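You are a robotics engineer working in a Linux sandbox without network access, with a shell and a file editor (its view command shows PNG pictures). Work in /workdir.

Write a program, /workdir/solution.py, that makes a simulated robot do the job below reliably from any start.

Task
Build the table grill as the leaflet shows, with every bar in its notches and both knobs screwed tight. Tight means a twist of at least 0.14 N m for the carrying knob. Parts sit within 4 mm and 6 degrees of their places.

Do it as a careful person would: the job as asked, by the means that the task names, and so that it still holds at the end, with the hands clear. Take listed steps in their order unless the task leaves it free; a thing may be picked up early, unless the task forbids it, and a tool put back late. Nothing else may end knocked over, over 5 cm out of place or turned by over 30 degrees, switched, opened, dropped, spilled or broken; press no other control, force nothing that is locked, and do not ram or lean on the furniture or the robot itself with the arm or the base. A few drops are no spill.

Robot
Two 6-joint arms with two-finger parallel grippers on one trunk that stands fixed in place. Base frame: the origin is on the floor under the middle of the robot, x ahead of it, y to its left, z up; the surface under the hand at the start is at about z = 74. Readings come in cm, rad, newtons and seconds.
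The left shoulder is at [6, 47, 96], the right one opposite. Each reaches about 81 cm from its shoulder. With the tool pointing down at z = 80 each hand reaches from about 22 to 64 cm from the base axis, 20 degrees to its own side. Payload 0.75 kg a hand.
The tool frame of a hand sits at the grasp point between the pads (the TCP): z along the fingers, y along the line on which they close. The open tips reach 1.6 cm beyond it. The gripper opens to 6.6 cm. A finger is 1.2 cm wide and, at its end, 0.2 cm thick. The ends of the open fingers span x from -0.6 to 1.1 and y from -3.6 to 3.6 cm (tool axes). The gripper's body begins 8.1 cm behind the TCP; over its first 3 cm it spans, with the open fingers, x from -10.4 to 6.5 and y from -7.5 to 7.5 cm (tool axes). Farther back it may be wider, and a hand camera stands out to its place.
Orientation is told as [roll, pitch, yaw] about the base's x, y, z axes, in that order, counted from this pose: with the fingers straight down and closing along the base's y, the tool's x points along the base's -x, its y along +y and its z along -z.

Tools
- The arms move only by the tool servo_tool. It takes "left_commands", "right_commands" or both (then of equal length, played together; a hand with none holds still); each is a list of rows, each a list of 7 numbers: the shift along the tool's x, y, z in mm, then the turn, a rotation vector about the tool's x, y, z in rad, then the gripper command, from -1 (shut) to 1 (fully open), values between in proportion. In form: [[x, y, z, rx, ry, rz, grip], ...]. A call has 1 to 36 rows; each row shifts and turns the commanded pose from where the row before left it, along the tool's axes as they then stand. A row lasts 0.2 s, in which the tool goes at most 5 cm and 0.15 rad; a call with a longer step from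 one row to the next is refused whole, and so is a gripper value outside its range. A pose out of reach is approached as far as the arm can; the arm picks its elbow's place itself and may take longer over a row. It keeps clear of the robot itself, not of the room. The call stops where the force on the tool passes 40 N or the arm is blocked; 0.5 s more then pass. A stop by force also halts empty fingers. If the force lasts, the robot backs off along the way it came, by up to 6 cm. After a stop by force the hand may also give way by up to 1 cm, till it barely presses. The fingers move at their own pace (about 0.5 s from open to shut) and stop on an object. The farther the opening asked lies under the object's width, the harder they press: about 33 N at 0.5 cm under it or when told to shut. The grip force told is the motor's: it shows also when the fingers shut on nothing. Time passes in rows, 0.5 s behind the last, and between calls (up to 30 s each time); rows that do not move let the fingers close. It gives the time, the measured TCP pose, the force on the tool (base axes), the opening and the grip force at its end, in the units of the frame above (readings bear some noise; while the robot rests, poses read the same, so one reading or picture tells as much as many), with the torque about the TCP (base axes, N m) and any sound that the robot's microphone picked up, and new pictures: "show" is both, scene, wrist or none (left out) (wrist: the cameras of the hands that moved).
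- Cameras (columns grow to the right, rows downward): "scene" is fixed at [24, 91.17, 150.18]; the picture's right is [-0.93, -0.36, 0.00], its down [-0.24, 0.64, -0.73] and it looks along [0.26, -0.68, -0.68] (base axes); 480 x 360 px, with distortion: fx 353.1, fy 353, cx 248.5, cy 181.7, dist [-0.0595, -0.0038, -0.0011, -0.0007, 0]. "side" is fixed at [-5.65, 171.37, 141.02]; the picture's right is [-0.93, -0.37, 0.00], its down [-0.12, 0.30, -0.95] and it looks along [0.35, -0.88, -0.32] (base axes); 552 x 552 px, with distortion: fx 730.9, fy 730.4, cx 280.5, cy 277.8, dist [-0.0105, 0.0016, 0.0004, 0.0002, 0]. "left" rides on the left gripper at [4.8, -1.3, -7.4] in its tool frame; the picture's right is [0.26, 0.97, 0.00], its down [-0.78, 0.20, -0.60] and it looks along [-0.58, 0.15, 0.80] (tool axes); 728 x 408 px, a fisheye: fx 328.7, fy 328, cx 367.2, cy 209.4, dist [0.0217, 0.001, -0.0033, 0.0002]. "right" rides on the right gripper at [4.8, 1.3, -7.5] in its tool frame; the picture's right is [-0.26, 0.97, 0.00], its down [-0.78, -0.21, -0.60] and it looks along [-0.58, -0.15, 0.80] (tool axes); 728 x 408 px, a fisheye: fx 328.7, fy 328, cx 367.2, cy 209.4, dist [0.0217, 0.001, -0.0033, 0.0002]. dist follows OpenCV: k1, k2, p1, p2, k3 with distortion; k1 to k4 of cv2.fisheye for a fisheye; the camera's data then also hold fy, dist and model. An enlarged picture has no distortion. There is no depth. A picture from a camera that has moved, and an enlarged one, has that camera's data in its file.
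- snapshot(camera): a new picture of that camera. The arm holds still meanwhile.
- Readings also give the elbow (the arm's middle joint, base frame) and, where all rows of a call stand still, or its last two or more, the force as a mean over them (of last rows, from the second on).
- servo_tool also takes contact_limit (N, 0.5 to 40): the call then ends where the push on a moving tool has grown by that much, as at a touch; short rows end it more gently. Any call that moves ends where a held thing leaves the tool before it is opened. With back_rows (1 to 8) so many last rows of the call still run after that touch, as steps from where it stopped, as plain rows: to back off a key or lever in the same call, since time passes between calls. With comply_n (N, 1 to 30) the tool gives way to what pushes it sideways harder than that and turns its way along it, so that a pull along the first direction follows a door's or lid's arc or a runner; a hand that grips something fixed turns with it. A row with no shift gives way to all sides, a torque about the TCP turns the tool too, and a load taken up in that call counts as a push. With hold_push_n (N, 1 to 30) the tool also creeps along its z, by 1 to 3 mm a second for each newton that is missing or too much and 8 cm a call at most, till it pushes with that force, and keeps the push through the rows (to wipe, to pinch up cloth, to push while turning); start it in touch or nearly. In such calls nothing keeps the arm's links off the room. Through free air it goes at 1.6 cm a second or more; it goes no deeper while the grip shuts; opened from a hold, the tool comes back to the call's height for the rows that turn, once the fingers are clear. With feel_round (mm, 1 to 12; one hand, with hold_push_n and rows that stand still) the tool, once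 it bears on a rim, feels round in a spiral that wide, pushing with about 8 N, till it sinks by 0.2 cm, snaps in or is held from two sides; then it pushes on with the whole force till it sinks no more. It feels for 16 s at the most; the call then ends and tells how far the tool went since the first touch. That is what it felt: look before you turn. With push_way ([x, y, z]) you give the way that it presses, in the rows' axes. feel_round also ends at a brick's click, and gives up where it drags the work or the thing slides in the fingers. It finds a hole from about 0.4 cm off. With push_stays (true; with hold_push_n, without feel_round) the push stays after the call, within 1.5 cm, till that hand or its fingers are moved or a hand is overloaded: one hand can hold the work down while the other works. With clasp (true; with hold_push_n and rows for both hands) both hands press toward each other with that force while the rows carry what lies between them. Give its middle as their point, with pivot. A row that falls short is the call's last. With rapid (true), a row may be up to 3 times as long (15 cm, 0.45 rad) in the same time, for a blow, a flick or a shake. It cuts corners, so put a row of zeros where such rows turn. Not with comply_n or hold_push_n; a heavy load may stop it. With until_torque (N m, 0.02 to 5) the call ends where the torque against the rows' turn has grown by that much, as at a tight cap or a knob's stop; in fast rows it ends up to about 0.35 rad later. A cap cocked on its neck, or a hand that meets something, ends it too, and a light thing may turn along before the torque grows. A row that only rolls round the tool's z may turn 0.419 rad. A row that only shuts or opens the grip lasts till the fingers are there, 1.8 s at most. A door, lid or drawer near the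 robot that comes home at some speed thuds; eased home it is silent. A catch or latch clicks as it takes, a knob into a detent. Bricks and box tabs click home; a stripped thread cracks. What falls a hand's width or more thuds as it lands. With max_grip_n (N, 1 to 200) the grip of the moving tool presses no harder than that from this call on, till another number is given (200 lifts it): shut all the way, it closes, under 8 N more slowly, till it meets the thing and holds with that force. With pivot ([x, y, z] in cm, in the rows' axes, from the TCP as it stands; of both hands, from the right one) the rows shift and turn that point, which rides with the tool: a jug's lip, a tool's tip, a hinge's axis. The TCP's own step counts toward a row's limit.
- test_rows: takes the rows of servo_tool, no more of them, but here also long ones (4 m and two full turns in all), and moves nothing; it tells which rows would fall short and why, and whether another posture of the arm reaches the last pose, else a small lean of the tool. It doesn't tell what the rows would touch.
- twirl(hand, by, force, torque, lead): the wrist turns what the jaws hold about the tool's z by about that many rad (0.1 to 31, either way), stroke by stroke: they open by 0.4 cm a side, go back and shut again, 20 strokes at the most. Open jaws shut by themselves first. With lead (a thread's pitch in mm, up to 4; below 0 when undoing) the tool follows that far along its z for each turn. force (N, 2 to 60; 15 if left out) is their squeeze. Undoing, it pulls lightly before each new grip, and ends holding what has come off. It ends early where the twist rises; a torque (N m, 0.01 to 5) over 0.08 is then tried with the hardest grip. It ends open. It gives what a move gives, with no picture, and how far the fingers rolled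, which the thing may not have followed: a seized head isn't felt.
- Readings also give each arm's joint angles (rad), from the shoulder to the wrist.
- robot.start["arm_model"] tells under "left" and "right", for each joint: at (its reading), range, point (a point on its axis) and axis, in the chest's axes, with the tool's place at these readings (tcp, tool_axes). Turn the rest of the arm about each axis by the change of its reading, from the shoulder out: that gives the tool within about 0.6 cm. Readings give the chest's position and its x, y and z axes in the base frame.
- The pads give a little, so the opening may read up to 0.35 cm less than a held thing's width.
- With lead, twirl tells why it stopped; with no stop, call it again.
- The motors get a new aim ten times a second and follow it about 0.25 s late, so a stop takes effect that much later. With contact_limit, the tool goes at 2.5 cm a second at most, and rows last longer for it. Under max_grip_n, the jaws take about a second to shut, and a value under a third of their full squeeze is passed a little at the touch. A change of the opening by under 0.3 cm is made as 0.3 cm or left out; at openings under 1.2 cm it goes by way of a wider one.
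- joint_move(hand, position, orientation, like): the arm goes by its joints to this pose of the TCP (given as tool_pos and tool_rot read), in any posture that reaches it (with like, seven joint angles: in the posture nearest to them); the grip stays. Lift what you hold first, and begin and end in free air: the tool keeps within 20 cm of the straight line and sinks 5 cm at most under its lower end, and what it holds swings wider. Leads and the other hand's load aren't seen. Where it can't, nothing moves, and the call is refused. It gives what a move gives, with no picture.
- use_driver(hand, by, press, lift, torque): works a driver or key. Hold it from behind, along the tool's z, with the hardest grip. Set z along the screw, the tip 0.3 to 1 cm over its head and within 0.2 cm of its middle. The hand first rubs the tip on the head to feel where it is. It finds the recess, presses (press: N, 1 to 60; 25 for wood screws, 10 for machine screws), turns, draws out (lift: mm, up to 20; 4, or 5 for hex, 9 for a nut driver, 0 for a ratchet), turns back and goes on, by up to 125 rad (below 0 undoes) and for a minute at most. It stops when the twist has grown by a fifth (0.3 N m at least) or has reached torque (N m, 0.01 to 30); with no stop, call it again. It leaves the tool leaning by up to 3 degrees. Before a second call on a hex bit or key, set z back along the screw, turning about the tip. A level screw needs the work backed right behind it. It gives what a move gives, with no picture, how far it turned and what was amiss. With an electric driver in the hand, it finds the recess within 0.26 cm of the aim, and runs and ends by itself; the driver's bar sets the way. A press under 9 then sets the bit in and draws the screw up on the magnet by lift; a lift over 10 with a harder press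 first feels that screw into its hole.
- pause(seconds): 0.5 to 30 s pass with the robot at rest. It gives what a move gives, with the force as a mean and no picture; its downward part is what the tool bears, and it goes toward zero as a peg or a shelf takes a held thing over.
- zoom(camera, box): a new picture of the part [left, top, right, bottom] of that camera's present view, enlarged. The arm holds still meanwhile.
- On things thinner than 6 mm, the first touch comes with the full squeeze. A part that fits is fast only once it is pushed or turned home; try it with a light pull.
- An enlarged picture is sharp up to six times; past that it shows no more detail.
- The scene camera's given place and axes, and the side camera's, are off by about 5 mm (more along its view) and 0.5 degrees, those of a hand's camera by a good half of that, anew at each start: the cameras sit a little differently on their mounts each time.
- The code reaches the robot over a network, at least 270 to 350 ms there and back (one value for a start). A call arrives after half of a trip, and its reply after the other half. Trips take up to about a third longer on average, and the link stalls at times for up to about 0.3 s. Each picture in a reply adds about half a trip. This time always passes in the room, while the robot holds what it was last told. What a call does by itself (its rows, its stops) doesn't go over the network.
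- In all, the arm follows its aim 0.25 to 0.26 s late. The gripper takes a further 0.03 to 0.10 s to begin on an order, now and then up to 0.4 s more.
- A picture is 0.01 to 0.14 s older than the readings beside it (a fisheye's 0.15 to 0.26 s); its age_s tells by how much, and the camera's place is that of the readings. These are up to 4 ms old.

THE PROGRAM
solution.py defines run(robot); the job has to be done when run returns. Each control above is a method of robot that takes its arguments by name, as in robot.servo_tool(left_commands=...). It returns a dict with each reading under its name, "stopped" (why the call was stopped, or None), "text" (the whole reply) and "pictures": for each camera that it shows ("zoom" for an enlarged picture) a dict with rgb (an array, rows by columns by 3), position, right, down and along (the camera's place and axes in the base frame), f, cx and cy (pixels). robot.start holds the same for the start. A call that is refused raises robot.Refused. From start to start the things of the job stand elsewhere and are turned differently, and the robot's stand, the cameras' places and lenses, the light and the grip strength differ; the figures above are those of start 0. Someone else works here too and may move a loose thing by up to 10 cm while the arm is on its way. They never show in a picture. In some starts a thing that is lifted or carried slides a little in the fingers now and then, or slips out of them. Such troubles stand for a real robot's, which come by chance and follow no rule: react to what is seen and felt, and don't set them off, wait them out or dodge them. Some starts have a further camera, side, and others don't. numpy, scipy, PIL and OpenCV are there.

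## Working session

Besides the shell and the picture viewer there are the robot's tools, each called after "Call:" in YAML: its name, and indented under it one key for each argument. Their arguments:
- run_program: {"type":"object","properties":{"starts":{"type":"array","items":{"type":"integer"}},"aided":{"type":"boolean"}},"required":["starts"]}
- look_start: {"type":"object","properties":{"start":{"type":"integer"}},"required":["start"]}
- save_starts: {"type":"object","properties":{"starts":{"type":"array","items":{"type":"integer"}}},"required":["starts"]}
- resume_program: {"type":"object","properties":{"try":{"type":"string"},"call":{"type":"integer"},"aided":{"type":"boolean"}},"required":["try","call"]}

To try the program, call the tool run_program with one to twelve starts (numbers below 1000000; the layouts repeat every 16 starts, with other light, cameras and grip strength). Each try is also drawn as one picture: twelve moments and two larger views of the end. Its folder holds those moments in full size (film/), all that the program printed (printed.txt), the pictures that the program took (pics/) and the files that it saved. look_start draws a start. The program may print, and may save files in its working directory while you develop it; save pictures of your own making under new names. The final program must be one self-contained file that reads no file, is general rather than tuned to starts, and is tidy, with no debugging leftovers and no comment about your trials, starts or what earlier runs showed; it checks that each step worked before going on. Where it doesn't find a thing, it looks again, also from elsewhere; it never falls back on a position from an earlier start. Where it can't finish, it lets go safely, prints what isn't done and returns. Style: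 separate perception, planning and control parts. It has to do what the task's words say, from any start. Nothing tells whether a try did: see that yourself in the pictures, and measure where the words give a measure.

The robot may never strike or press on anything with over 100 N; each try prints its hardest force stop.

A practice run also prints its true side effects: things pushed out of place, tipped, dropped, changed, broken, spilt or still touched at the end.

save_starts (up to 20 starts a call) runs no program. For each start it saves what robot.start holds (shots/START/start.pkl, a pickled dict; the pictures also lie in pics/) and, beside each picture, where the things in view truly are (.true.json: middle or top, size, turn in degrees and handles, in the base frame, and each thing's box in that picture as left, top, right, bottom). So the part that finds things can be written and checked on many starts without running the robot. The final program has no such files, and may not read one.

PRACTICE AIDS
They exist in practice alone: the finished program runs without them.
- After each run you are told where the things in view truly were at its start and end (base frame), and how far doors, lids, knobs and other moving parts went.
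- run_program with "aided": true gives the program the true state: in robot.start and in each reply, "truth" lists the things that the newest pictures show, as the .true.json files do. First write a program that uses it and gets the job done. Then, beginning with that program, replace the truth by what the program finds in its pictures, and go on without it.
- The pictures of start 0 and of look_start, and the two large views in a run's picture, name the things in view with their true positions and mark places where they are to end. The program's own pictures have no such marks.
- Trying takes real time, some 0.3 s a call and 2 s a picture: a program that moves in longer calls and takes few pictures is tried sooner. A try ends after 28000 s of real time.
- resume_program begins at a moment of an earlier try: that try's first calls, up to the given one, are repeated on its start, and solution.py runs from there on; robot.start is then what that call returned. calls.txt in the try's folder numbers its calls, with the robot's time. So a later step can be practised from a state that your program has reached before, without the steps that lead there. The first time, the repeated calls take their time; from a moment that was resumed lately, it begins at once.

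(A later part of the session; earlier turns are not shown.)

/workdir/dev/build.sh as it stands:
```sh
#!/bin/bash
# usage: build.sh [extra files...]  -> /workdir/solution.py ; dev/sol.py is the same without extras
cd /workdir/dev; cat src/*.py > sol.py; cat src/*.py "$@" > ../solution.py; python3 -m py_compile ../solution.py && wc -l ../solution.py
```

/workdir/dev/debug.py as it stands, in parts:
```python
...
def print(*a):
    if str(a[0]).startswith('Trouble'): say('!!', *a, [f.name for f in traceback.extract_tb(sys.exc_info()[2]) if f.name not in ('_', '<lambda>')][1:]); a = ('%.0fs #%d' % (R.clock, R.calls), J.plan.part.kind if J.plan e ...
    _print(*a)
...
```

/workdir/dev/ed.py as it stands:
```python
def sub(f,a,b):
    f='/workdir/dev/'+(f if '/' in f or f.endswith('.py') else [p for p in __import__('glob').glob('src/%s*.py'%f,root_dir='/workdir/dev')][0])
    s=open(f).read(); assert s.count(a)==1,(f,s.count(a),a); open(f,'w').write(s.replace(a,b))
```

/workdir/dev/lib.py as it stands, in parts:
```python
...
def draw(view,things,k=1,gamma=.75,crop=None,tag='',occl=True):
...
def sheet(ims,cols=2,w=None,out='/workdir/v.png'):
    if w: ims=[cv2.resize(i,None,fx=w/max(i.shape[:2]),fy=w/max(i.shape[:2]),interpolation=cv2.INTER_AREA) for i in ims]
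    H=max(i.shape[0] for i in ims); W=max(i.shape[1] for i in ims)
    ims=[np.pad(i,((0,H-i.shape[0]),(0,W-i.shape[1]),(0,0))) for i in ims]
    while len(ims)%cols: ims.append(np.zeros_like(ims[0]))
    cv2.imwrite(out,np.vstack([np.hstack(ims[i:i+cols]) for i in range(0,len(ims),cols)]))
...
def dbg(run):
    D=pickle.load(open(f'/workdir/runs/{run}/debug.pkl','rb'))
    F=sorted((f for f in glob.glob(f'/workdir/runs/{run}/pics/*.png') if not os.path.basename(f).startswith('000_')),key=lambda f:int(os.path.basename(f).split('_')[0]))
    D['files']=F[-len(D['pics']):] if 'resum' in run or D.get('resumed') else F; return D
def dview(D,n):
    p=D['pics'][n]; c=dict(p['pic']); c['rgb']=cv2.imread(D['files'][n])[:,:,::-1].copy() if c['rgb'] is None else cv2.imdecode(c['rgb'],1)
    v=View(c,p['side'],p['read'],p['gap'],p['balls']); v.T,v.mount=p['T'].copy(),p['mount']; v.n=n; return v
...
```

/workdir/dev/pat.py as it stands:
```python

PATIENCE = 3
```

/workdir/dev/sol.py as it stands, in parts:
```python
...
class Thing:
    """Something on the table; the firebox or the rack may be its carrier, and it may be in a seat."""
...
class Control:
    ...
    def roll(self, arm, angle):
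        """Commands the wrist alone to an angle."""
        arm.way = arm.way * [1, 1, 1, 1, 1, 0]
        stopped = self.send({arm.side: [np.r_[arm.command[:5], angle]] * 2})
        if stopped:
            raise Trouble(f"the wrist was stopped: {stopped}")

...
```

```bash
cd /workdir/dev; export OMP_NUM_THREADS=1; grep -n -A32 "#413 !!" ../runs/034_start93/log.txt | grep -v inspect | cut -c1-190; cat > t5.py <<'E'
from lib import *
D=dbg('034_start93')
ims=[]
n0=[i for i,p in enumerate(D['pics']) if p['call']>413][0]
for n in range(n0,n0+3): ims.append(draw(dview(D,n),[],tag=str(n)))
for e in D['events']:
    if e['what']=='locate' and e['kind']=='frame':
        n,T0,seen,_,_=e['fits'][0]; v=dview(D,n)
        if n>n0: ims.append(draw(v,[Thing('frame',seen.T)],tag=str(n))); print(seen.T)
sheet(ims[:4],2)
E
python3 t5.py
```

```text
118: 961s #413 !! Trouble: the arm was stopped: stopped in row 6 (right hand): the held thing left the tool; the commanded pose is now the measured one. ['assemble', 'carry_out', 'deliver', 
119- 961s #413 == recover
127-1076s #463   recovered firebox:1 brick:3 cup:1 gutter:1 frame:2 bearer:2 bar:6 back plate:1 knob:2 rack:1 leaflet:1
128-1076s #463 == frame right from [ 49.13 -20.99] to seat [12.05  0.  ] tilt 0 tip [ 2.1 -0.   6. ] lean 0
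129-1111s #465   locate 129 frame 0.86/172 [1.0 0.9 -0.2 | -0.1 0.0 -0.0]
130-1118s #469   aim [ 0.8  0.3 -1. ] in 1
131-1123s #471   lower [0.  0.1 0.3] [ 0.1  0.3 -0.1]
132-1125s #472   closed [0.39]
133-1136s #477   gauge 130 131 anch 0.68/700 0.66/375 0.75/221[1.5 -0.2 -1.3 | 0.1 -0.6 -0.2] 0.73/95[-0.6 0.4 0.2 | 0.2 -0.1 0.1] seat [0.1 -0.6 44.8 | -0.1 -1.0 -0.3]
134-1143s #482   gauge 132 133 anch 0.70/648 0.67/403 0.77/210[0.4 -0.1 -0.1 | 0.1 0.2 -0.3] 0.78/96[-0.5 0.3 0.1 | 0.2 -0.1 0.1] seat [0.8 -0.8 34.2 | -0.2 -0.0 0.4]
135-1148s #484   aim [ 0.1 -0.4  0.1] in 1
136-1157s #488   lower [-0.4  0.5 -0.1] [ 0.2  0.1 -0.1] [-0.7  0.5 -0.4] [0.4 0.4 1.9]
137-1157s #490   gauge 134 135 anch 0.75/456 0.61/409 0.75/144[-0.1 0.1 0.2 | 0.0 0.5 -0.5] 0.82/71[-0.2 -0.0 0.1 | 0.0 -0.0 0.0] seat [0.3 0.7 0.2 | -0.1 0.2 -0.3]
138-1162s #494   gauge 136 137 anch 0.68/602 0.62/409 0.76/169[0.0 0.1 -0.1 | 0.1 0.1 -0.1] 0.74/123[-0.0 -0.2 -0.0 | -0.2 -0.1 0.1] seat [0.2 0.6 0.2 | -0.1 0.2 -0.2]
139-1162s #494 == bearer right from [ 55.07 -33.09] to seat [0.  4.8] tilt 0 tip [0.  0.  1.6] lean 0
140-1169s #497   locate 138 bearer 0.82/232 [1.2 -1.1 1.2 | -2.9 -0.0 0.1]
141-1177s #501   aim [0.1 0.2 0.5] in 1
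142-1182s #503   lower [-0.3  0.9  0.4] [-0.1  0.5 -0.7]
143-1183s #504   closed [0.36]
144-1202s #510   gauge 139 140 anch 0.69/700 0.74/700 0.81/317[-0.7 -0.4 0.0 | 0.1 -0.1 0.0] 0.94/57[0.2 0.3 -0.0 | 0.3 -0.0 -0.1] seat [-2.1 -2.1 39.6 | -0.1 0.2 -0.2]
145-1210s #515   gauge 141 142 anch 0.69/669 0.78/700 0.81/318[-0.2 -0.1 0.0 | 0.1 0.2 0.0] 0.89/57[0.2 -0.1 0.1 | 0.4 -0.0 -0.1] seat [-1.2 -0.8 24.7 | -0.4 0.5 0.2]
146-1223s #521   aim [-0.9  0.5 -0.8] in 3
147-1229s #524   lower [ 0.1 -0.5  0.2] [0.3 0.3 0.4] [0.8 0.8 2.3]
148-1229s #526   gauge 143 144 anch 0.70/637 0.76/700 0.80/292[-0.4 0.4 -0.1 | 0.4 0.5 0.3] 0.93/58[0.3 -0.5 0.3 | 0.2 -0.1 -0.3] seat [0.8 -0.8 0.1 | -0.1 -0.1 -0.1]
149-1235s #530   gauge 145 146 anch 0.70/700 0.76/700 0.85/306[-0.2 0.1 -0.1 | 1.5 0.0 0.1] 0.79/151[0.1 -0.0 0.0 | -1.2 -0.0 -0.1] seat [0.7 -0.7 -0.0 | 0.2 -0.1 -0.1]
150-1235s #530 == bearer right from [ 56.75 -36.72] to seat [ 0.  -4.8] tilt 0 tip [0.  0.  1.6] lean 0
[[  0.96  -0.28   0.01  49.2 ]
 [  0.28   0.96   0.   -20.89]
 [ -0.01   0.     1.    74.19]
 [  0.     0.     0.     1.  ]]
```

View /workdir/v.png

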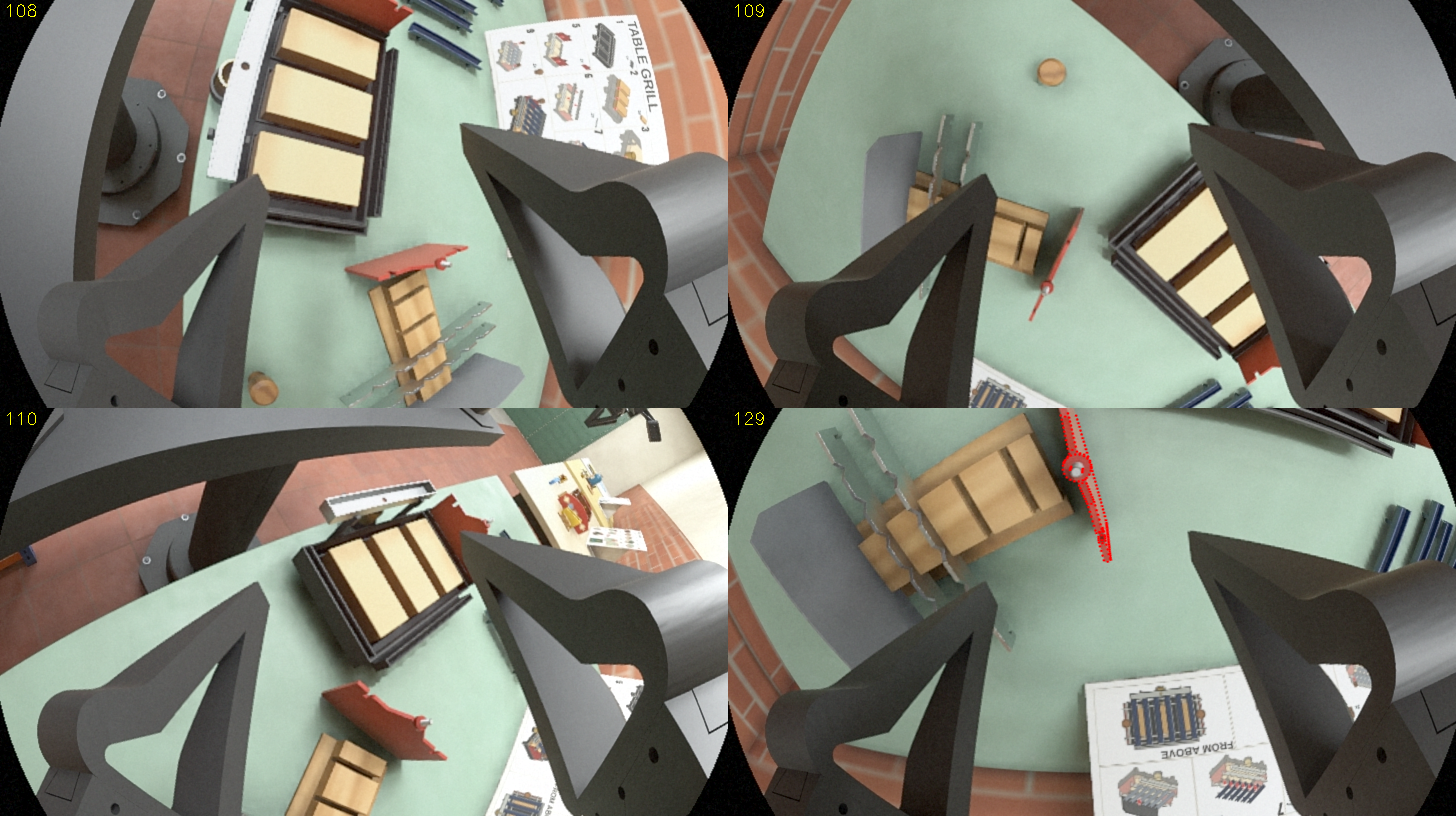

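```bash
cd /workdir/dev; cat > e3.py <<'E'
from ed import sub
sub('70','''        while len(felt) < 30 and (len(felt) < 4 or max(felt[-2:]) > 0.3 * torque):
            self.roll(arm, arm.command[5] + max(0.012, (1.3 * torque - felt[-1]) / arm.WRIST_STIFFNESS))
            felt.append(arm.torque)
            if min(felt[-2:]) > torque:
                return True
        return np.mean(felt[-5:]) > 0.75 * torque
''','''        for step in range(36):
            self.roll(arm, arm.command[5] + max(0.012, (1.3 * torque - felt[-1]) / arm.WRIST_STIFFNESS))
            felt.append(arm.torque)
            if min(felt[-2:]) > torque:
                return True
            if step > 1 and max(felt[-2:]) < 0.3 * torque:
                return False
        return np.convolve(felt, np.full(5, 0.2)).max() > 0.78 * torque
''')
E
python3 e3.py; ./build.sh debug.py pat.py; df -h /workdir | tail -1
```

```text
2724 ../solution.py
/dev/vda        252G  8.5G   73G  11% /
```

Call:
run_program:
  starts: [99,100,101,102,103,104,105,106]
  aided: true

```text
start 99: the program ran to its end; ended at 1953 s after 981 calls; force stops 0; side effects: none; picture: runs/035_start99/film.png
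truly, at the start (base frame, cm): grill firebox middle [40.6, -1.7, 78.1], turned -89.0 degrees; fire brick middle [28.8, 47.0, 75.3], turned -161.0 degrees; fire brick middle [25.5, 33.0, 75.3], turned 91.0 degrees; fire brick middle [26.9, 16.7, 75.3], turned -99.0 degrees; end frame middle [40.0, -18.5, 80.4], turned 0.0 degrees; notched bearer middle [40.0, -27.1, 76.2], turned 0.0 degrees; end frame middle [40.0, -22.8, 80.4], turned 0.0 degrees; notched bearer middle [40.0, -31.1, 76.2], turned 0.0 degrees; grill bar middle [53.0, 37.9, 75.0], turned -90.0 degrees; grill bar middle [57.7, 45.5, 75.0], turned 92.0 degrees; grill bar middle [48.1, 32.6, 75.0], turned -80.0 degrees; grill bar middle [45.3, 27.1, 75.0], turned -89.0 degrees; grill bar middle [55.6, -7.5, 75.0], turned -175.0 degrees; grill bar middle [47.5, 18.3, 75.0], turned 110.0 degrees; grease cup middle [23.3, -12.7, 75.6], turned 45.0 degrees; grease gutter middle [59.2, -45.5, 74.8], turned 76.0 degrees
truly, at the end (base frame, cm): grill firebox middle [38.8, -0.1, 78.1], turned -81.0 degrees; fire brick middle [38.8, 7.1, 77.7], turned 99.0 degrees; fire brick middle [40.1, 0.0, 77.7], turned -81.0 degrees; fire brick middle [41.3, -6.9, 77.7], turned 99.0 degrees; end frame middle [38.1, 12.0, 81.8], turned 9.0 degrees; notched bearer middle [44.8, 0.9, 83.3], turned -80.0 degrees; end frame middle [42.1, -11.8, 81.8], turned 9.0 degrees; notched bearer middle [35.3, -0.7, 83.3], turned -81.0 degrees; grill bar middle [39.1, 5.4, 84.3], turned 99.0 degrees; grill bar middle [39.9, 1.9, 84.3], turned 99.0 degrees; grill bar middle [41.1, -5.2, 84.3], turned -81.0 degrees; grill bar middle [40.3, -1.7, 84.3], turned 99.0 degrees; grill bar middle [41.6, -8.8, 84.3], turned 99.0 degrees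; grill bar middle [38.6, 9.0, 84.3], turned -81.0 degrees; grease cup middle [31.1, -1.3, 78.0], turned -152.0 degrees; grease gutter middle [31.7, -1.2, 82.0], turned 100.0 degrees
The grill is built.
1953s #981 end
real 2588 s, 401 MB

start 100: the program ran to its end; ended at 2497 s after 1218 calls; force stops 0; side effects: none; picture: runs/035_start100/film.png
truly, at the start (base frame, cm): grill firebox middle [54.5, -5.3, 78.1], turned -87.0 degrees; fire brick middle [40.1, 34.2, 75.3], turned 45.0 degrees; fire brick middle [39.9, 21.0, 75.3], turned -101.0 degrees; fire brick middle [34.7, 10.4, 75.3], turned -60.0 degrees; end frame middle [46.7, -24.6, 80.4], turned -1.0 degrees; notched bearer middle [46.5, -33.2, 76.2], turned -1.0 degrees; end frame middle [46.6, -28.9, 80.4], turned -1.0 degrees; notched bearer middle [46.4, -37.2, 76.2], turned -1.0 degrees; grill bar middle [64.0, 37.0, 75.0], turned -89.0 degrees; grill bar middle [58.8, 33.2, 75.0], turned -89.0 degrees; grill bar middle [55.4, 24.7, 75.0], turned -112.0 degrees; grill bar middle [61.1, 45.5, 75.0], turned -119.0 degrees; grill bar middle [57.1, 17.7, 75.0], turned -93.0 degrees; grill bar middle [54.0, 10.9, 75.0], turned -85.0 degrees; grease cup middle [30.3, 23.3, 75.6], turned 166.0 degrees; grease gutter middle [56.0, -48.9, 74.8], turned -6.0 degrees
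truly, at the end (base frame, cm): grill firebox middle [36.9, -4.0, 78.1], turned -94.0 degrees; fire brick middle [38.2, -4.2, 77.7], turned -95.0 degrees; fire brick middle [38.7, 3.0, 77.7], turned 86.0 degrees; fire brick middle [37.6, -11.3, 77.7], turned -94.0 degrees; end frame middle [39.0, 7.8, 81.8], turned -4.0 degrees; notched bearer middle [33.3, -3.8, 83.3], turned 86.0 degrees; end frame middle [37.2, -16.1, 81.8], turned -5.0 degrees; notched bearer middle [42.9, -4.5, 83.3], turned -94.0 degrees; grill bar middle [37.4, -13.1, 84.3], turned 85.0 degrees; grill bar middle [38.8, 4.8, 84.4], turned -95.0 degrees; grill bar middle [38.6, 1.2, 84.4], turned -95.0 degrees; grill bar middle [37.8, -9.5, 84.4], turned -95.0 degrees; grill bar middle [38.0, -5.9, 84.4], turned -95.0 degrees; grill bar middle [38.3, -2.4, 84.4], turned -95.0 degrees; grease cup middle [29.1, -3.4, 78.0], turned 1.0 degrees; grease gutter middle [29.7, -3.4, 82.0], turned 85.0 degrees
499s #193 brick Trouble: the arm was stopped: stopped in row 5 (right hand): the held thing left the tool; the commanded pose is now the measured one.
1368s #617 bar Trouble: the arm was stopped: stopped in row 7 (left hand): the held thing left the tool; the commanded pose is now the measured one.
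The grill is built.
2497s #1218 end
real 3136 s, 482 MB

start 101: the program ran to its end; ended at 2286 s after 1150 calls; force stops 0; side effects: none; picture: runs/035_start101/film.png
truly, at the start (base frame, cm): grill firebox middle [54.3, -0.5, 78.1], turned -88.0 degrees; fire brick middle [43.3, 49.4, 75.3], turned 179.0 degrees; fire brick middle [40.4, 26.9, 75.3], turned -91.0 degrees; fire brick middle [34.6, 18.0, 75.3], turned -90.0 degrees; end frame middle [52.8, -17.9, 80.4], turned -10.0 degrees; notched bearer middle [51.3, -26.4, 76.2], turned -10.0 degrees; end frame middle [52.1, -22.2, 80.4], turned -10.0 degrees; notched bearer middle [50.6, -30.3, 76.2], turned -10.0 degrees; grill bar middle [64.7, 44.7, 75.0], turned 94.0 degrees; grill bar middle [50.6, 38.5, 75.0], turned -91.0 degrees; grill bar middle [37.3, 33.5, 75.0], turned 97.0 degrees; grill bar middle [57.8, 23.2, 75.0], turned -90.0 degrees; grill bar middle [64.7, 33.7, 75.0], turned -95.0 degrees; grill bar middle [58.1, 17.2, 75.0], turned -94.0 degrees; grease cup middle [32.5, 4.0, 75.6], turned -36.0 degrees; grease gutter middle [69.9, -46.3, 74.8], turned -7.0 degrees
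truly, at the end (base frame, cm): grill firebox middle [36.6, -0.6, 78.1], turned -79.0 degrees; fire brick middle [37.9, -0.2, 77.7], turned -79.0 degrees; fire brick middle [39.2, -7.3, 77.7], turned 101.0 degrees; fire brick middle [36.6, 6.7, 77.7], turned 101.0 degrees; end frame middle [35.6, 11.5, 81.8], turned 10.0 degrees; notched bearer middle [42.6, 0.6, 83.3], turned 101.0 degrees; end frame middle [40.1, -12.2, 81.8], turned 11.0 degrees; notched bearer middle [33.1, -1.2, 83.3], turned 101.0 degrees; grill bar middle [39.5, -9.2, 84.3], turned 101.0 degrees; grill bar middle [36.9, 5.0, 84.3], turned 101.0 degrees; grill bar middle [37.4, 1.4, 84.3], turned -79.0 degrees; grill bar middle [36.3, 8.5, 84.3], turned -79.0 degrees; grill bar middle [38.2, -2.1, 84.3], turned -79.0 degrees; grill bar middle [39.0, -5.6, 84.3], turned -79.0 degrees; grease cup middle [29.0, -2.1, 78.0], turned -45.0 degrees; grease gutter middle [29.5, -1.8, 82.0], turned 101.0 degrees
915s #420 bearer Trouble: the fingers do not get round the bearer.
The grill is built.
2286s #1150 end
real 2890 s, 465 MB

start 102: the program ran to its end; ended at 2451 s after 1182 calls; force stops 0; side effects: none; picture: runs/035_start102/film.png
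truly, at the start (base frame, cm): grill firebox middle [53.8, -0.5, 78.1], turned -91.0 degrees; fire brick middle [36.4, 31.5, 75.3], turned 27.0 degrees; fire brick middle [36.6, 47.1, 75.3], turned -82.0 degrees; fire brick middle [34.2, 10.0, 75.3], turned -154.0 degrees; end frame middle [55.0, -18.5, 80.4], turned 6.0 degrees; notched bearer middle [56.0, -27.0, 76.2], turned 6.0 degrees; end frame middle [55.5, -22.7, 80.4], turned 6.0 degrees; notched bearer middle [56.4, -31.0, 76.2], turned 6.0 degrees; grill bar middle [62.9, 42.7, 75.0], turned 83.0 degrees; grill bar middle [58.0, 36.6, 75.0], turned -86.0 degrees; grill bar middle [55.5, 32.6, 75.0], turned -90.0 degrees; grill bar middle [54.3, 27.3, 75.0], turned 94.0 degrees; grill bar middle [53.3, 54.5, 75.0], turned -56.0 degrees; grill bar middle [55.3, 18.1, 75.0], turned -110.0 degrees; grease cup middle [37.4, -24.4, 75.6], turned -29.0 degrees; grease gutter middle [46.4, -43.9, 74.8], turned 159.0 degrees
truly, at the end (base frame, cm): grill firebox middle [37.1, -0.2, 78.1], turned -83.0 degrees; fire brick middle [37.5, 7.2, 77.7], turned -83.0 degrees; fire brick middle [38.4, 0.0, 77.7], turned 97.0 degrees; fire brick middle [39.3, -7.1, 77.7], turned 97.0 degrees; end frame middle [37.0, 12.0, 81.8], turned 7.0 degrees; notched bearer middle [43.2, 0.6, 83.3], turned 97.0 degrees; end frame middle [39.8, -12.0, 81.8], turned 7.0 degrees; notched bearer middle [33.6, -0.5, 83.3], turned 97.0 degrees; grill bar middle [38.7, -1.8, 84.3], turned 97.0 degrees; grill bar middle [37.8, 5.4, 84.3], turned 97.0 degrees; grill bar middle [37.4, 9.0, 84.3], turned 97.0 degrees; grill bar middle [39.2, -5.3, 84.3], turned 97.0 degrees; grill bar middle [38.2, 1.8, 84.3], turned 97.0 degrees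; grill bar middle [39.4, -8.9, 84.3], turned -83.0 degrees; grease cup middle [29.3, -1.1, 78.0], turned -158.0 degrees; grease gutter middle [30.0, -1.0, 82.0], turned -83.0 degrees
525s #225 cup Trouble: the arm was stopped: stopped in row 6 (right hand): the held thing left the tool; the commanded pose is now the measured one.
1053s #479 bar Trouble: the arm was stopped: stopped in row 6 (left hand): the held thing left the tool; the commanded pose is now the measured one.
1262s #571 bar Trouble: the arm was stopped: stopped in row 7 (left hand): the held thing left the tool; the commanded pose is now the measured one.
The grill is built.
2451s #1182 end
real 3034 s, 473 MB

start 103: the program ran to its end; ended at 1953 s after 1009 calls; force stops 0; side effects: none; picture: runs/035_start103/film.png
truly, at the start (base frame, cm): grill firebox middle [39.8, 4.4, 78.1], turned -94.0 degrees; fire brick middle [30.5, 43.5, 75.3], turned -81.0 degrees; fire brick middle [29.3, 31.3, 75.3], turned -112.0 degrees; fire brick middle [28.8, 22.3, 75.3], turned -91.0 degrees; end frame middle [30.9, -16.1, 80.4], turned 8.0 degrees; notched bearer middle [32.1, -24.6, 76.2], turned 8.0 degrees; end frame middle [31.5, -20.4, 80.4], turned 8.0 degrees; notched bearer middle [32.6, -28.6, 76.2], turned 8.0 degrees; grill bar middle [63.1, 53.9, 75.0], turned -41.0 degrees; grill bar middle [48.5, 46.2, 75.0], turned -64.0 degrees; grill bar middle [45.6, 38.6, 75.0], turned -85.0 degrees; grill bar middle [61.9, 28.0, 75.0], turned 52.0 degrees; grill bar middle [45.3, 29.9, 75.0], turned -85.0 degrees; grill bar middle [44.0, 22.8, 75.0], turned -77.0 degrees; grease cup middle [21.3, 15.5, 75.6], turned 11.0 degrees; grease gutter middle [35.3, -42.8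, 74.8], turned 28.0 degrees
truly, at the end (base frame, cm): grill firebox middle [33.2, 1.9, 78.1], turned -79.0 degrees; fire brick middle [35.8, -4.9, 77.7], turned 102.0 degrees; fire brick middle [34.4, 2.1, 77.7], turned 101.0 degrees; fire brick middle [33.0, 9.2, 77.7], turned 101.0 degrees; end frame middle [36.7, -9.7, 81.8], turned 11.0 degrees; notched bearer middle [39.1, 3.0, 83.3], turned -79.0 degrees; end frame middle [32.1, 13.9, 81.8], turned -169.0 degrees; notched bearer middle [29.7, 1.2, 83.3], turned 101.0 degrees; grill bar middle [36.2, -6.7, 84.3], turned -79.0 degrees; grill bar middle [33.5, 7.4, 84.3], turned 101.0 degrees; grill bar middle [32.8, 10.9, 84.3], turned 101.0 degrees; grill bar middle [35.5, -3.2, 84.3], turned 101.0 degrees; grill bar middle [34.8, 0.3, 84.3], turned 101.0 degrees; grill bar middle [34.2, 3.9, 84.3], turned 101.0 degrees; grease cup middle [25.5, 0.3, 78.0], turned -177.0 degrees; grease gutter middle [26.0, 0.5, 82.0], turned -79.0 degrees
The grill is built.
1952s #1009 end
real 2550 s, 465 MB

start 104: the program ran to its end; ended at 2099 s after 1021 calls; force stops 0; side effects: none; picture: runs/035_start104/film.png
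truly, at the start (base frame, cm): grill firebox middle [49.4, -11.1, 78.1], turned -87.0 degrees; fire brick middle [35.3, 32.0, 75.3], turned 139.0 degrees; fire brick middle [34.8, 18.6, 75.3], turned -99.0 degrees; fire brick middle [34.9, 8.0, 75.3], turned -80.0 degrees; end frame middle [39.2, -33.2, 80.4], turned 26.0 degrees; notched bearer middle [43.0, -40.9, 76.2], turned 26.0 degrees; end frame middle [41.1, -37.1, 80.4], turned 26.0 degrees; notched bearer middle [44.7, -44.5, 76.2], turned 26.0 degrees; grill bar middle [65.7, 37.2, 75.0], turned -103.0 degrees; grill bar middle [51.8, 29.3, 75.0], turned -85.0 degrees; grill bar middle [54.8, 22.3, 75.0], turned -84.0 degrees; grill bar middle [50.9, 16.7, 75.0], turned -89.0 degrees; grill bar middle [50.2, 12.3, 75.0], turned -90.0 degrees; grill bar middle [53.8, 5.1, 75.0], turned -92.0 degrees; grease cup middle [34.4, -12.4, 75.6], turned 132.0 degrees; grease gutter middle [50.5, -64.2, 74.8], turned -163.0 degrees
truly, at the end (base frame, cm): grill firebox middle [36.2, -11.1, 78.1], turned -174.0 degrees; fire brick middle [29.2, -13.1, 77.7], turned -174.0 degrees; fire brick middle [36.3, -12.4, 77.7], turned 6.0 degrees; fire brick middle [43.5, -11.5, 77.7], turned 7.0 degrees; end frame middle [24.3, -13.7, 81.8], turned 96.0 degrees; notched bearer middle [36.8, -17.1, 83.3], turned 6.0 degrees; end frame middle [48.3, -11.0, 81.8], turned -84.0 degrees; notched bearer middle [35.8, -7.6, 83.3], turned 6.0 degrees; grill bar middle [30.9, -13.0, 84.3], turned -174.0 degrees; grill bar middle [45.3, -11.4, 84.3], turned -174.0 degrees; grill bar middle [27.4, -13.4, 84.3], turned -174.0 degrees; grill bar middle [34.5, -12.6, 84.3], turned -174.0 degrees; grill bar middle [41.7, -11.7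, 84.3], turned -174.0 degrees; grill bar middle [38.1, -12.0, 84.3], turned -174.0 degrees; grease cup middle [35.3, -3.2, 78.0], turned 77.0 degrees; grease gutter middle [35.4, -3.8, 82.0], turned 6.0 degrees
The grill is built.
2098s #1021 end
real 2776 s, 616 MB

start 105: the program ran to its end; ended at 2522 s after 1262 calls; force stops 1, the hardest at 40 N; side effects: none; picture: runs/035_start105/film.png
truly, at the start (base frame, cm): grill firebox middle [48.9, -3.5, 78.1], turned -99.0 degrees; fire brick middle [33.3, 33.3, 75.3], turned 93.0 degrees; fire brick middle [35.3, 24.7, 75.3], turned -95.0 degrees; fire brick middle [29.9, 15.0, 75.3], turned 94.0 degrees; end frame middle [52.7, -23.6, 80.4], turned 4.0 degrees; notched bearer middle [53.2, -32.2, 76.2], turned 4.0 degrees; end frame middle [52.9, -27.9, 80.4], turned 4.0 degrees; notched bearer middle [53.4, -36.2, 76.2], turned 4.0 degrees; grill bar middle [53.6, 34.0, 75.0], turned -84.0 degrees; grill bar middle [53.1, 23.0, 75.0], turned 79.0 degrees; grill bar middle [51.7, 29.0, 75.0], turned -88.0 degrees; grill bar middle [48.7, 47.8, 75.0], turned -150.0 degrees; grill bar middle [50.5, 18.2, 75.0], turned -90.0 degrees; grill bar middle [52.5, 13.7, 75.0], turned -90.0 degrees; grease cup middle [31.6, -2.0, 75.6], turned -97.0 degrees; grease gutter middle [58.3, -47.9, 74.8], turned -167.0 degrees
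truly, at the end (base frame, cm): grill firebox middle [32.5, -5.9, 78.1], turned -102.0 degrees; fire brick middle [33.7, -6.1, 77.7], turned -102.0 degrees; fire brick middle [35.2, 0.8, 77.7], turned 78.0 degrees; fire brick middle [32.3, -13.3, 77.7], turned 78.0 degrees; end frame middle [36.2, 5.6, 81.8], turned -12.0 degrees; notched bearer middle [29.0, -5.2, 83.3], turned 78.0 degrees; end frame middle [31.2, -18.0, 81.8], turned -12.0 degrees; notched bearer middle [38.4, -7.2, 83.3], turned 78.0 degrees; grill bar middle [31.9, -15.0, 84.3], turned 78.0 degrees; grill bar middle [35.7, 2.6, 84.3], turned 78.0 degrees; grill bar middle [34.8, -0.9, 84.3], turned -102.0 degrees; grill bar middle [32.8, -11.5, 84.3], turned -102.0 degrees; grill bar middle [34.2, -4.5, 84.3], turned -102.0 degrees; grill bar middle [33.5, -8.0, 84.3], turned -102.0 degrees; grease cup middle [24.8, -4.3, 78.0], turned -117.0 degrees; grease gutter middle [25.5, -4.4, 82.0], turned -102.0 degrees
162s #59 cup Trouble: the fingers missed the cup.
343s #125 cup Trouble: the arm was stopped: stopped in row 6 (right hand): the force on the tool passed its limit at 40 N (the readings are from after the stop); the commanded pose is now the measured one.
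The grill is built.
2522s #1262 end
real 3292 s, 548 MB

start 106: the program ran to its end; ended at 2217 s after 1100 calls; force stops 0; side effects: none; picture: runs/035_start106/film.png
truly, at the start (base frame, cm): grill firebox middle [47.5, -2.8, 78.1], turned -177.0 degrees; fire brick middle [34.9, 27.8, 75.3], turned -87.0 degrees; fire brick middle [30.9, 19.9, 75.3], turned -93.0 degrees; fire brick middle [33.5, 12.0, 75.3], turned -90.0 degrees; end frame middle [39.3, -25.4, 80.4], turned 2.0 degrees; notched bearer middle [39.6, -34.0, 76.2], turned 2.0 degrees; end frame middle [39.5, -29.7, 80.4], turned 2.0 degrees; notched bearer middle [39.8, -38.0, 76.2], turned 2.0 degrees; grill bar middle [52.6, 40.8, 75.0], turned -116.0 degrees; grill bar middle [57.8, 30.8, 75.0], turned -89.0 degrees; grill bar middle [51.0, 24.1, 75.0], turned 84.0 degrees; grill bar middle [41.5, 43.4, 75.0], turned -12.0 degrees; grill bar middle [50.5, 18.2, 75.0], turned -90.0 degrees; grill bar middle [51.3, 10.5, 75.0], turned 88.0 degrees; grease cup middle [30.1, -8.0, 75.6], turned -102.0 degrees; grease gutter middle [43.6, -53.3, 74.8], turned 38.0 degrees
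truly, at the end (base frame, cm): grill firebox middle [36.7, -8.3, 78.1], turned -177.0 degrees; fire brick middle [36.9, -9.6, 77.7], turned 3.0 degrees; fire brick middle [29.7, -9.9, 77.7], turned 3.0 degrees; fire brick middle [44.0, -9.2, 77.7], turned -177.0 degrees; end frame middle [24.8, -10.2, 81.8], turned 92.0 degrees; notched bearer middle [37.0, -14.3, 83.3], turned 3.0 degrees; end frame middle [48.8, -8.9, 81.8], turned -87.0 degrees; notched bearer middle [36.6, -4.7, 83.3], turned -177.0 degrees; grill bar middle [27.8, -10.1, 84.4], turned -177.0 degrees; grill bar middle [35.0, -9.8, 84.4], turned -177.0 degrees; grill bar middle [31.4, -9.8, 84.4], turned 3.0 degrees; grill bar middle [45.8, -9.1, 84.4], turned -177.0 degrees; grill bar middle [38.6, -9.4, 84.4], turned -177.0 degrees; grill bar middle [42.2, -9.2, 84.4], turned 3.0 degrees; grease cup middle [36.3, -0.4, 78.0], turned 79.0 degrees; grease gutter middle [36.3, -1.1, 82.0], turned -177.0 degrees
1490s #702  Trouble: the fingers do not get round the knob.
The grill is built.
2216s #1100 end
real 2823 s, 526 MB
```

```bash
cd /workdir/runs; echo 105; sed -n 1,34p 035_start105/log.txt | cut -c1-230; echo 101; grep -B5 -A16 "#420 !!" 035_start101/log.txt | grep -v inspect | cut -c1-200; echo 106;  grep -B7 -A28 "#702 !!" 035_start106/log.txt | grep -v "inspect [bcgf]" | cut -c1-200
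```

```text
105
 106s #49 survey
 106s #49 == cup right from [32.   -2.03] to spot [ 32. -26.] tilt 10 tip [0.  0.  1.7] lean 0
 149s #52   locate 23 cup 0.81/83 [2.4 -1.0 1.0 | 0.1 -0.0 0.1]
 156s #56   aim [0.6 0.1 1.5] in 1
 161s #58   lower [-0.7  0.1  0.2] [-0.7 -1.3 -2.1]
 162s #59   closed [0.0]
 162s #59 !! Trouble: the fingers missed the cup. ['bring_firebox', 'run_errands', 'carry_out', 'take', 'grasp']
 162s #59 == recover
 234s #96   recovered firebox:1 brick:3 cup:1 gutter:1 frame:2 bearer:2 bar:6 back plate:1 knob:2 rack:1 leaflet:1
 234s #96 == knob left from [ 33.72 -17.44] to spot [44. 40.] tilt 40 tip [-0.28 -0.28  1.76] lean 0
 274s #99   locate 39 knob 0.82/110 [-1.8 -1.4 -2.0 | -0.1 0.0 0.1]
 286s #105   aim [-1.9  0.1  0.6] in 2
 291s #107   lower [ 0.8 -1.6  0.1] [ 0.9 -1.4 -0.2]
 292s #108   closed [2.86]
 316s #115   aim [ 0.5 -0.2  0.8] in 2
 323s #118   lower [-0.6  0.7  0.1] [-1.3  0.2  0.5] [ 2.2 -0.8  5.6]
 327s #120 == cup right from [39.51 -6.3 ] to spot [ 30. -24.] tilt 20 tip [0.  0.  1.7] lean 0
 336s #122   locate 40 cup 0.92/83 [-1.0 -0.2 1.8 | -0.1 0.0 -0.1]
 343s #125 REPLY servo_tool stopped in row 6 (right hand): the force on the tool passed its limit at 40 N (the readings are from after the stop); the commanded pose is now the measured one None
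 343s #125 !! Trouble: the arm was stopped: stopped in row 6 (right hand): the force on the tool passed its limit at 40 N (the readings are from after the stop); the commanded pose is now the measured one. ['bring_firebox', 'run_e
 343s #125 == recover
 420s #163   recovered firebox:1 brick:3 cup:1 gutter:1 frame:2 bearer:2 bar:6 back plate:1 knob:2 rack:1 leaflet:1
 420s #163 == cup right from [39.55 -6.32] to spot [ 30. -28.] tilt 10 tip [-0.  -0.   1.7] lean 0
 453s #165   locate 56 cup 0.81/116 [-0.8 0.5 0.4 | -0.2 -0.0 0.0]
 461s #169   aim [0.2 0.2 0.6] in 1
 465s #171   lower [-0.5  0.3  0.1] [-1.7  0.1 -0.7]
 467s #172   closed [2.99]
 481s #176   aim [1.2 0.4 2.7] in 1
 487s #179   lower [-0.7  0.6  1.4] [-0.1  1.6  1.1] [0.5 1.2 3.7]
 491s #181 == drag [51.52 -3.34] -102 -> [34. -6.] -102
 496s #183   locate 57 firebox 0.61/700 [0.2 -0.8 -1.4 | 0.0 0.3 -0.0]
 504s #187   aim [-0.3 -1.5  0.4] in 1
 508s #189   lower [-0.5  0.6 -2.5] [-0.3  1.3 -2.4]
 516s #192   locate 58 firebox 0.70/700 [0.6 -1.5 0.3 | -0.1 -0.4 0.4]
101
 893s #411   gauge 99 100 anch 0.61/660 0.71/700 0.85/191[0.3 1.0 -0.5 | 0.4 0.2 0.2] 0.77/82[-0.0 -0.2 -0.1 | -0.1 0.1 0.2] seat [0.1 -0.0 -0.4 | -0.0 0.1 0.2]
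 893s #411 == bearer right from [ 51.6 -26.2] to seat [0.  4.8] tilt 10 tip [-3.6  0.   0.8] lean 0
 905s #415   locate 101 bearer 0.90/173 [0.5 -0.3 -0.0 | 3.2 -0.0 -0.0]
 913s #419   aim [0.9 1.4 1.5] in 1
 915s #420   lower [0.2 2.7 5.9]
 915s #420 !! Trouble: the fingers do not get round the bearer. ['assemble', 'carry_out', 'take', 'grasp', 'reach_for']
 915s #420 == recover
1026s #470   recovered firebox:1 brick:3 cup:1 gutter:1 frame:2 bearer:2 bar:6 back plate:1 knob:2 rack:1 leaflet:1
1026s #470 == bearer right from [ 51.64 -26.22] to seat [0.  4.8] tilt 10 tip [-3.6  0.   0.8] lean 0
1049s #472   locate 123 bearer 0.86/254 [-0.3 -0.5 0.4 | -3.3 0.0 0.0]
1056s #476   aim [0.3 0.2 0.4] in 1
1061s #478   lower [-0.5  1.7 -0. ] [-0.5  1.4  0.3]
1062s #479   closed [0.34]
1076s #484   gauge 124 125 anch 0.66/655 0.71/700 0.89/276[-0.8 -0.1 -0.6 | -0.3 -0.2 -0.1] 0.85/58[1.3 0.3 0.4 | -0.1 -0.0 0.1] seat [-1.4 -0.6 38.2 | -0.3 0.3 -0.5]
106
1464s #689   gauge 179 180 anch 0.65/404 0.59/700 0.00/0[0.0 -0.0 0.0 | -0.0 -0.0 -0.0] 0.78/88[0.0 0.3 0.2 | 0.3 -0.2 0.0] seat [-0.6 -0.2 5.7 | 0.0 -0.2 0.1]
1464s #689   stud 0.55/31 [-120.6   -0.4  119.8] knob off [-0.4  0.7  5.9]
1470s #693   gauge 181 182 anch 0.66/411 0.60/700 0.00/0[-0.0 -0.0 0.0 | 0.0 -0.0 0.0] 0.81/95[0.5 -0.3 0.1 | 0.0 -0.2 0.1] seat [-0.1 -0.5 5.8 | 0.0 -0.4 0.2]
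1470s #693 == screw
1477s #696   locate 183 knob 0.77/98 [-0.3 0.2 1.3 | 0.3 -0.9 0.1]
1486s #700   aim [ 0.5 -0.5 -0.9] in 1
1490s #702   lower [-0.5  0.6 -0.1] [-3.3 -1.1 -9.2]
1490s #702 !! Trouble: the fingers do not get round the knob. ['assemble', 'screw', 'reach_for']
1490s #702 == recover
1586s #745   inspect anchors 0.63 0.58 0.58 0.66 0.57 0.62
1586s #745   inspect knob 0.69/570 [-0.1 -0.3 6.0 | -0.1 -0.3 -44.6]
1586s #745   recovered firebox:1 brick:3 cup:1 gutter:1 frame:2 bearer:2 bar:6 back plate:1 knob:2 rack:1 leaflet:1
1586s #745 == screw
1616s #747   locate 202 knob 0.76/93 [-0.3 -0.6 0.4 | 0.3 -0.3 -0.1]
1623s #751   aim [-0.1  0.8 -0.7] in 1
1628s #753   lower [-0.6  0.1  0.6] [-1.  -0.3 -1.3]
1664s #773   aim [ 0.5 -0.3  2.8] in 6
1665s #774   regrip 203 0.56/287 [0.1 -0.7 -2.1 | 0.2 0.5 0.0] at [-121.5   -1.   125.5] tool off [-0.  -0.3 28. ]
1667s #775   closed [2.88]
1671s #776   roll to 2.85 lag 0.007 torque 0.06 gap 2.88 tcp moved [ 1.2 -0.6 -2.2] None 7.6
```

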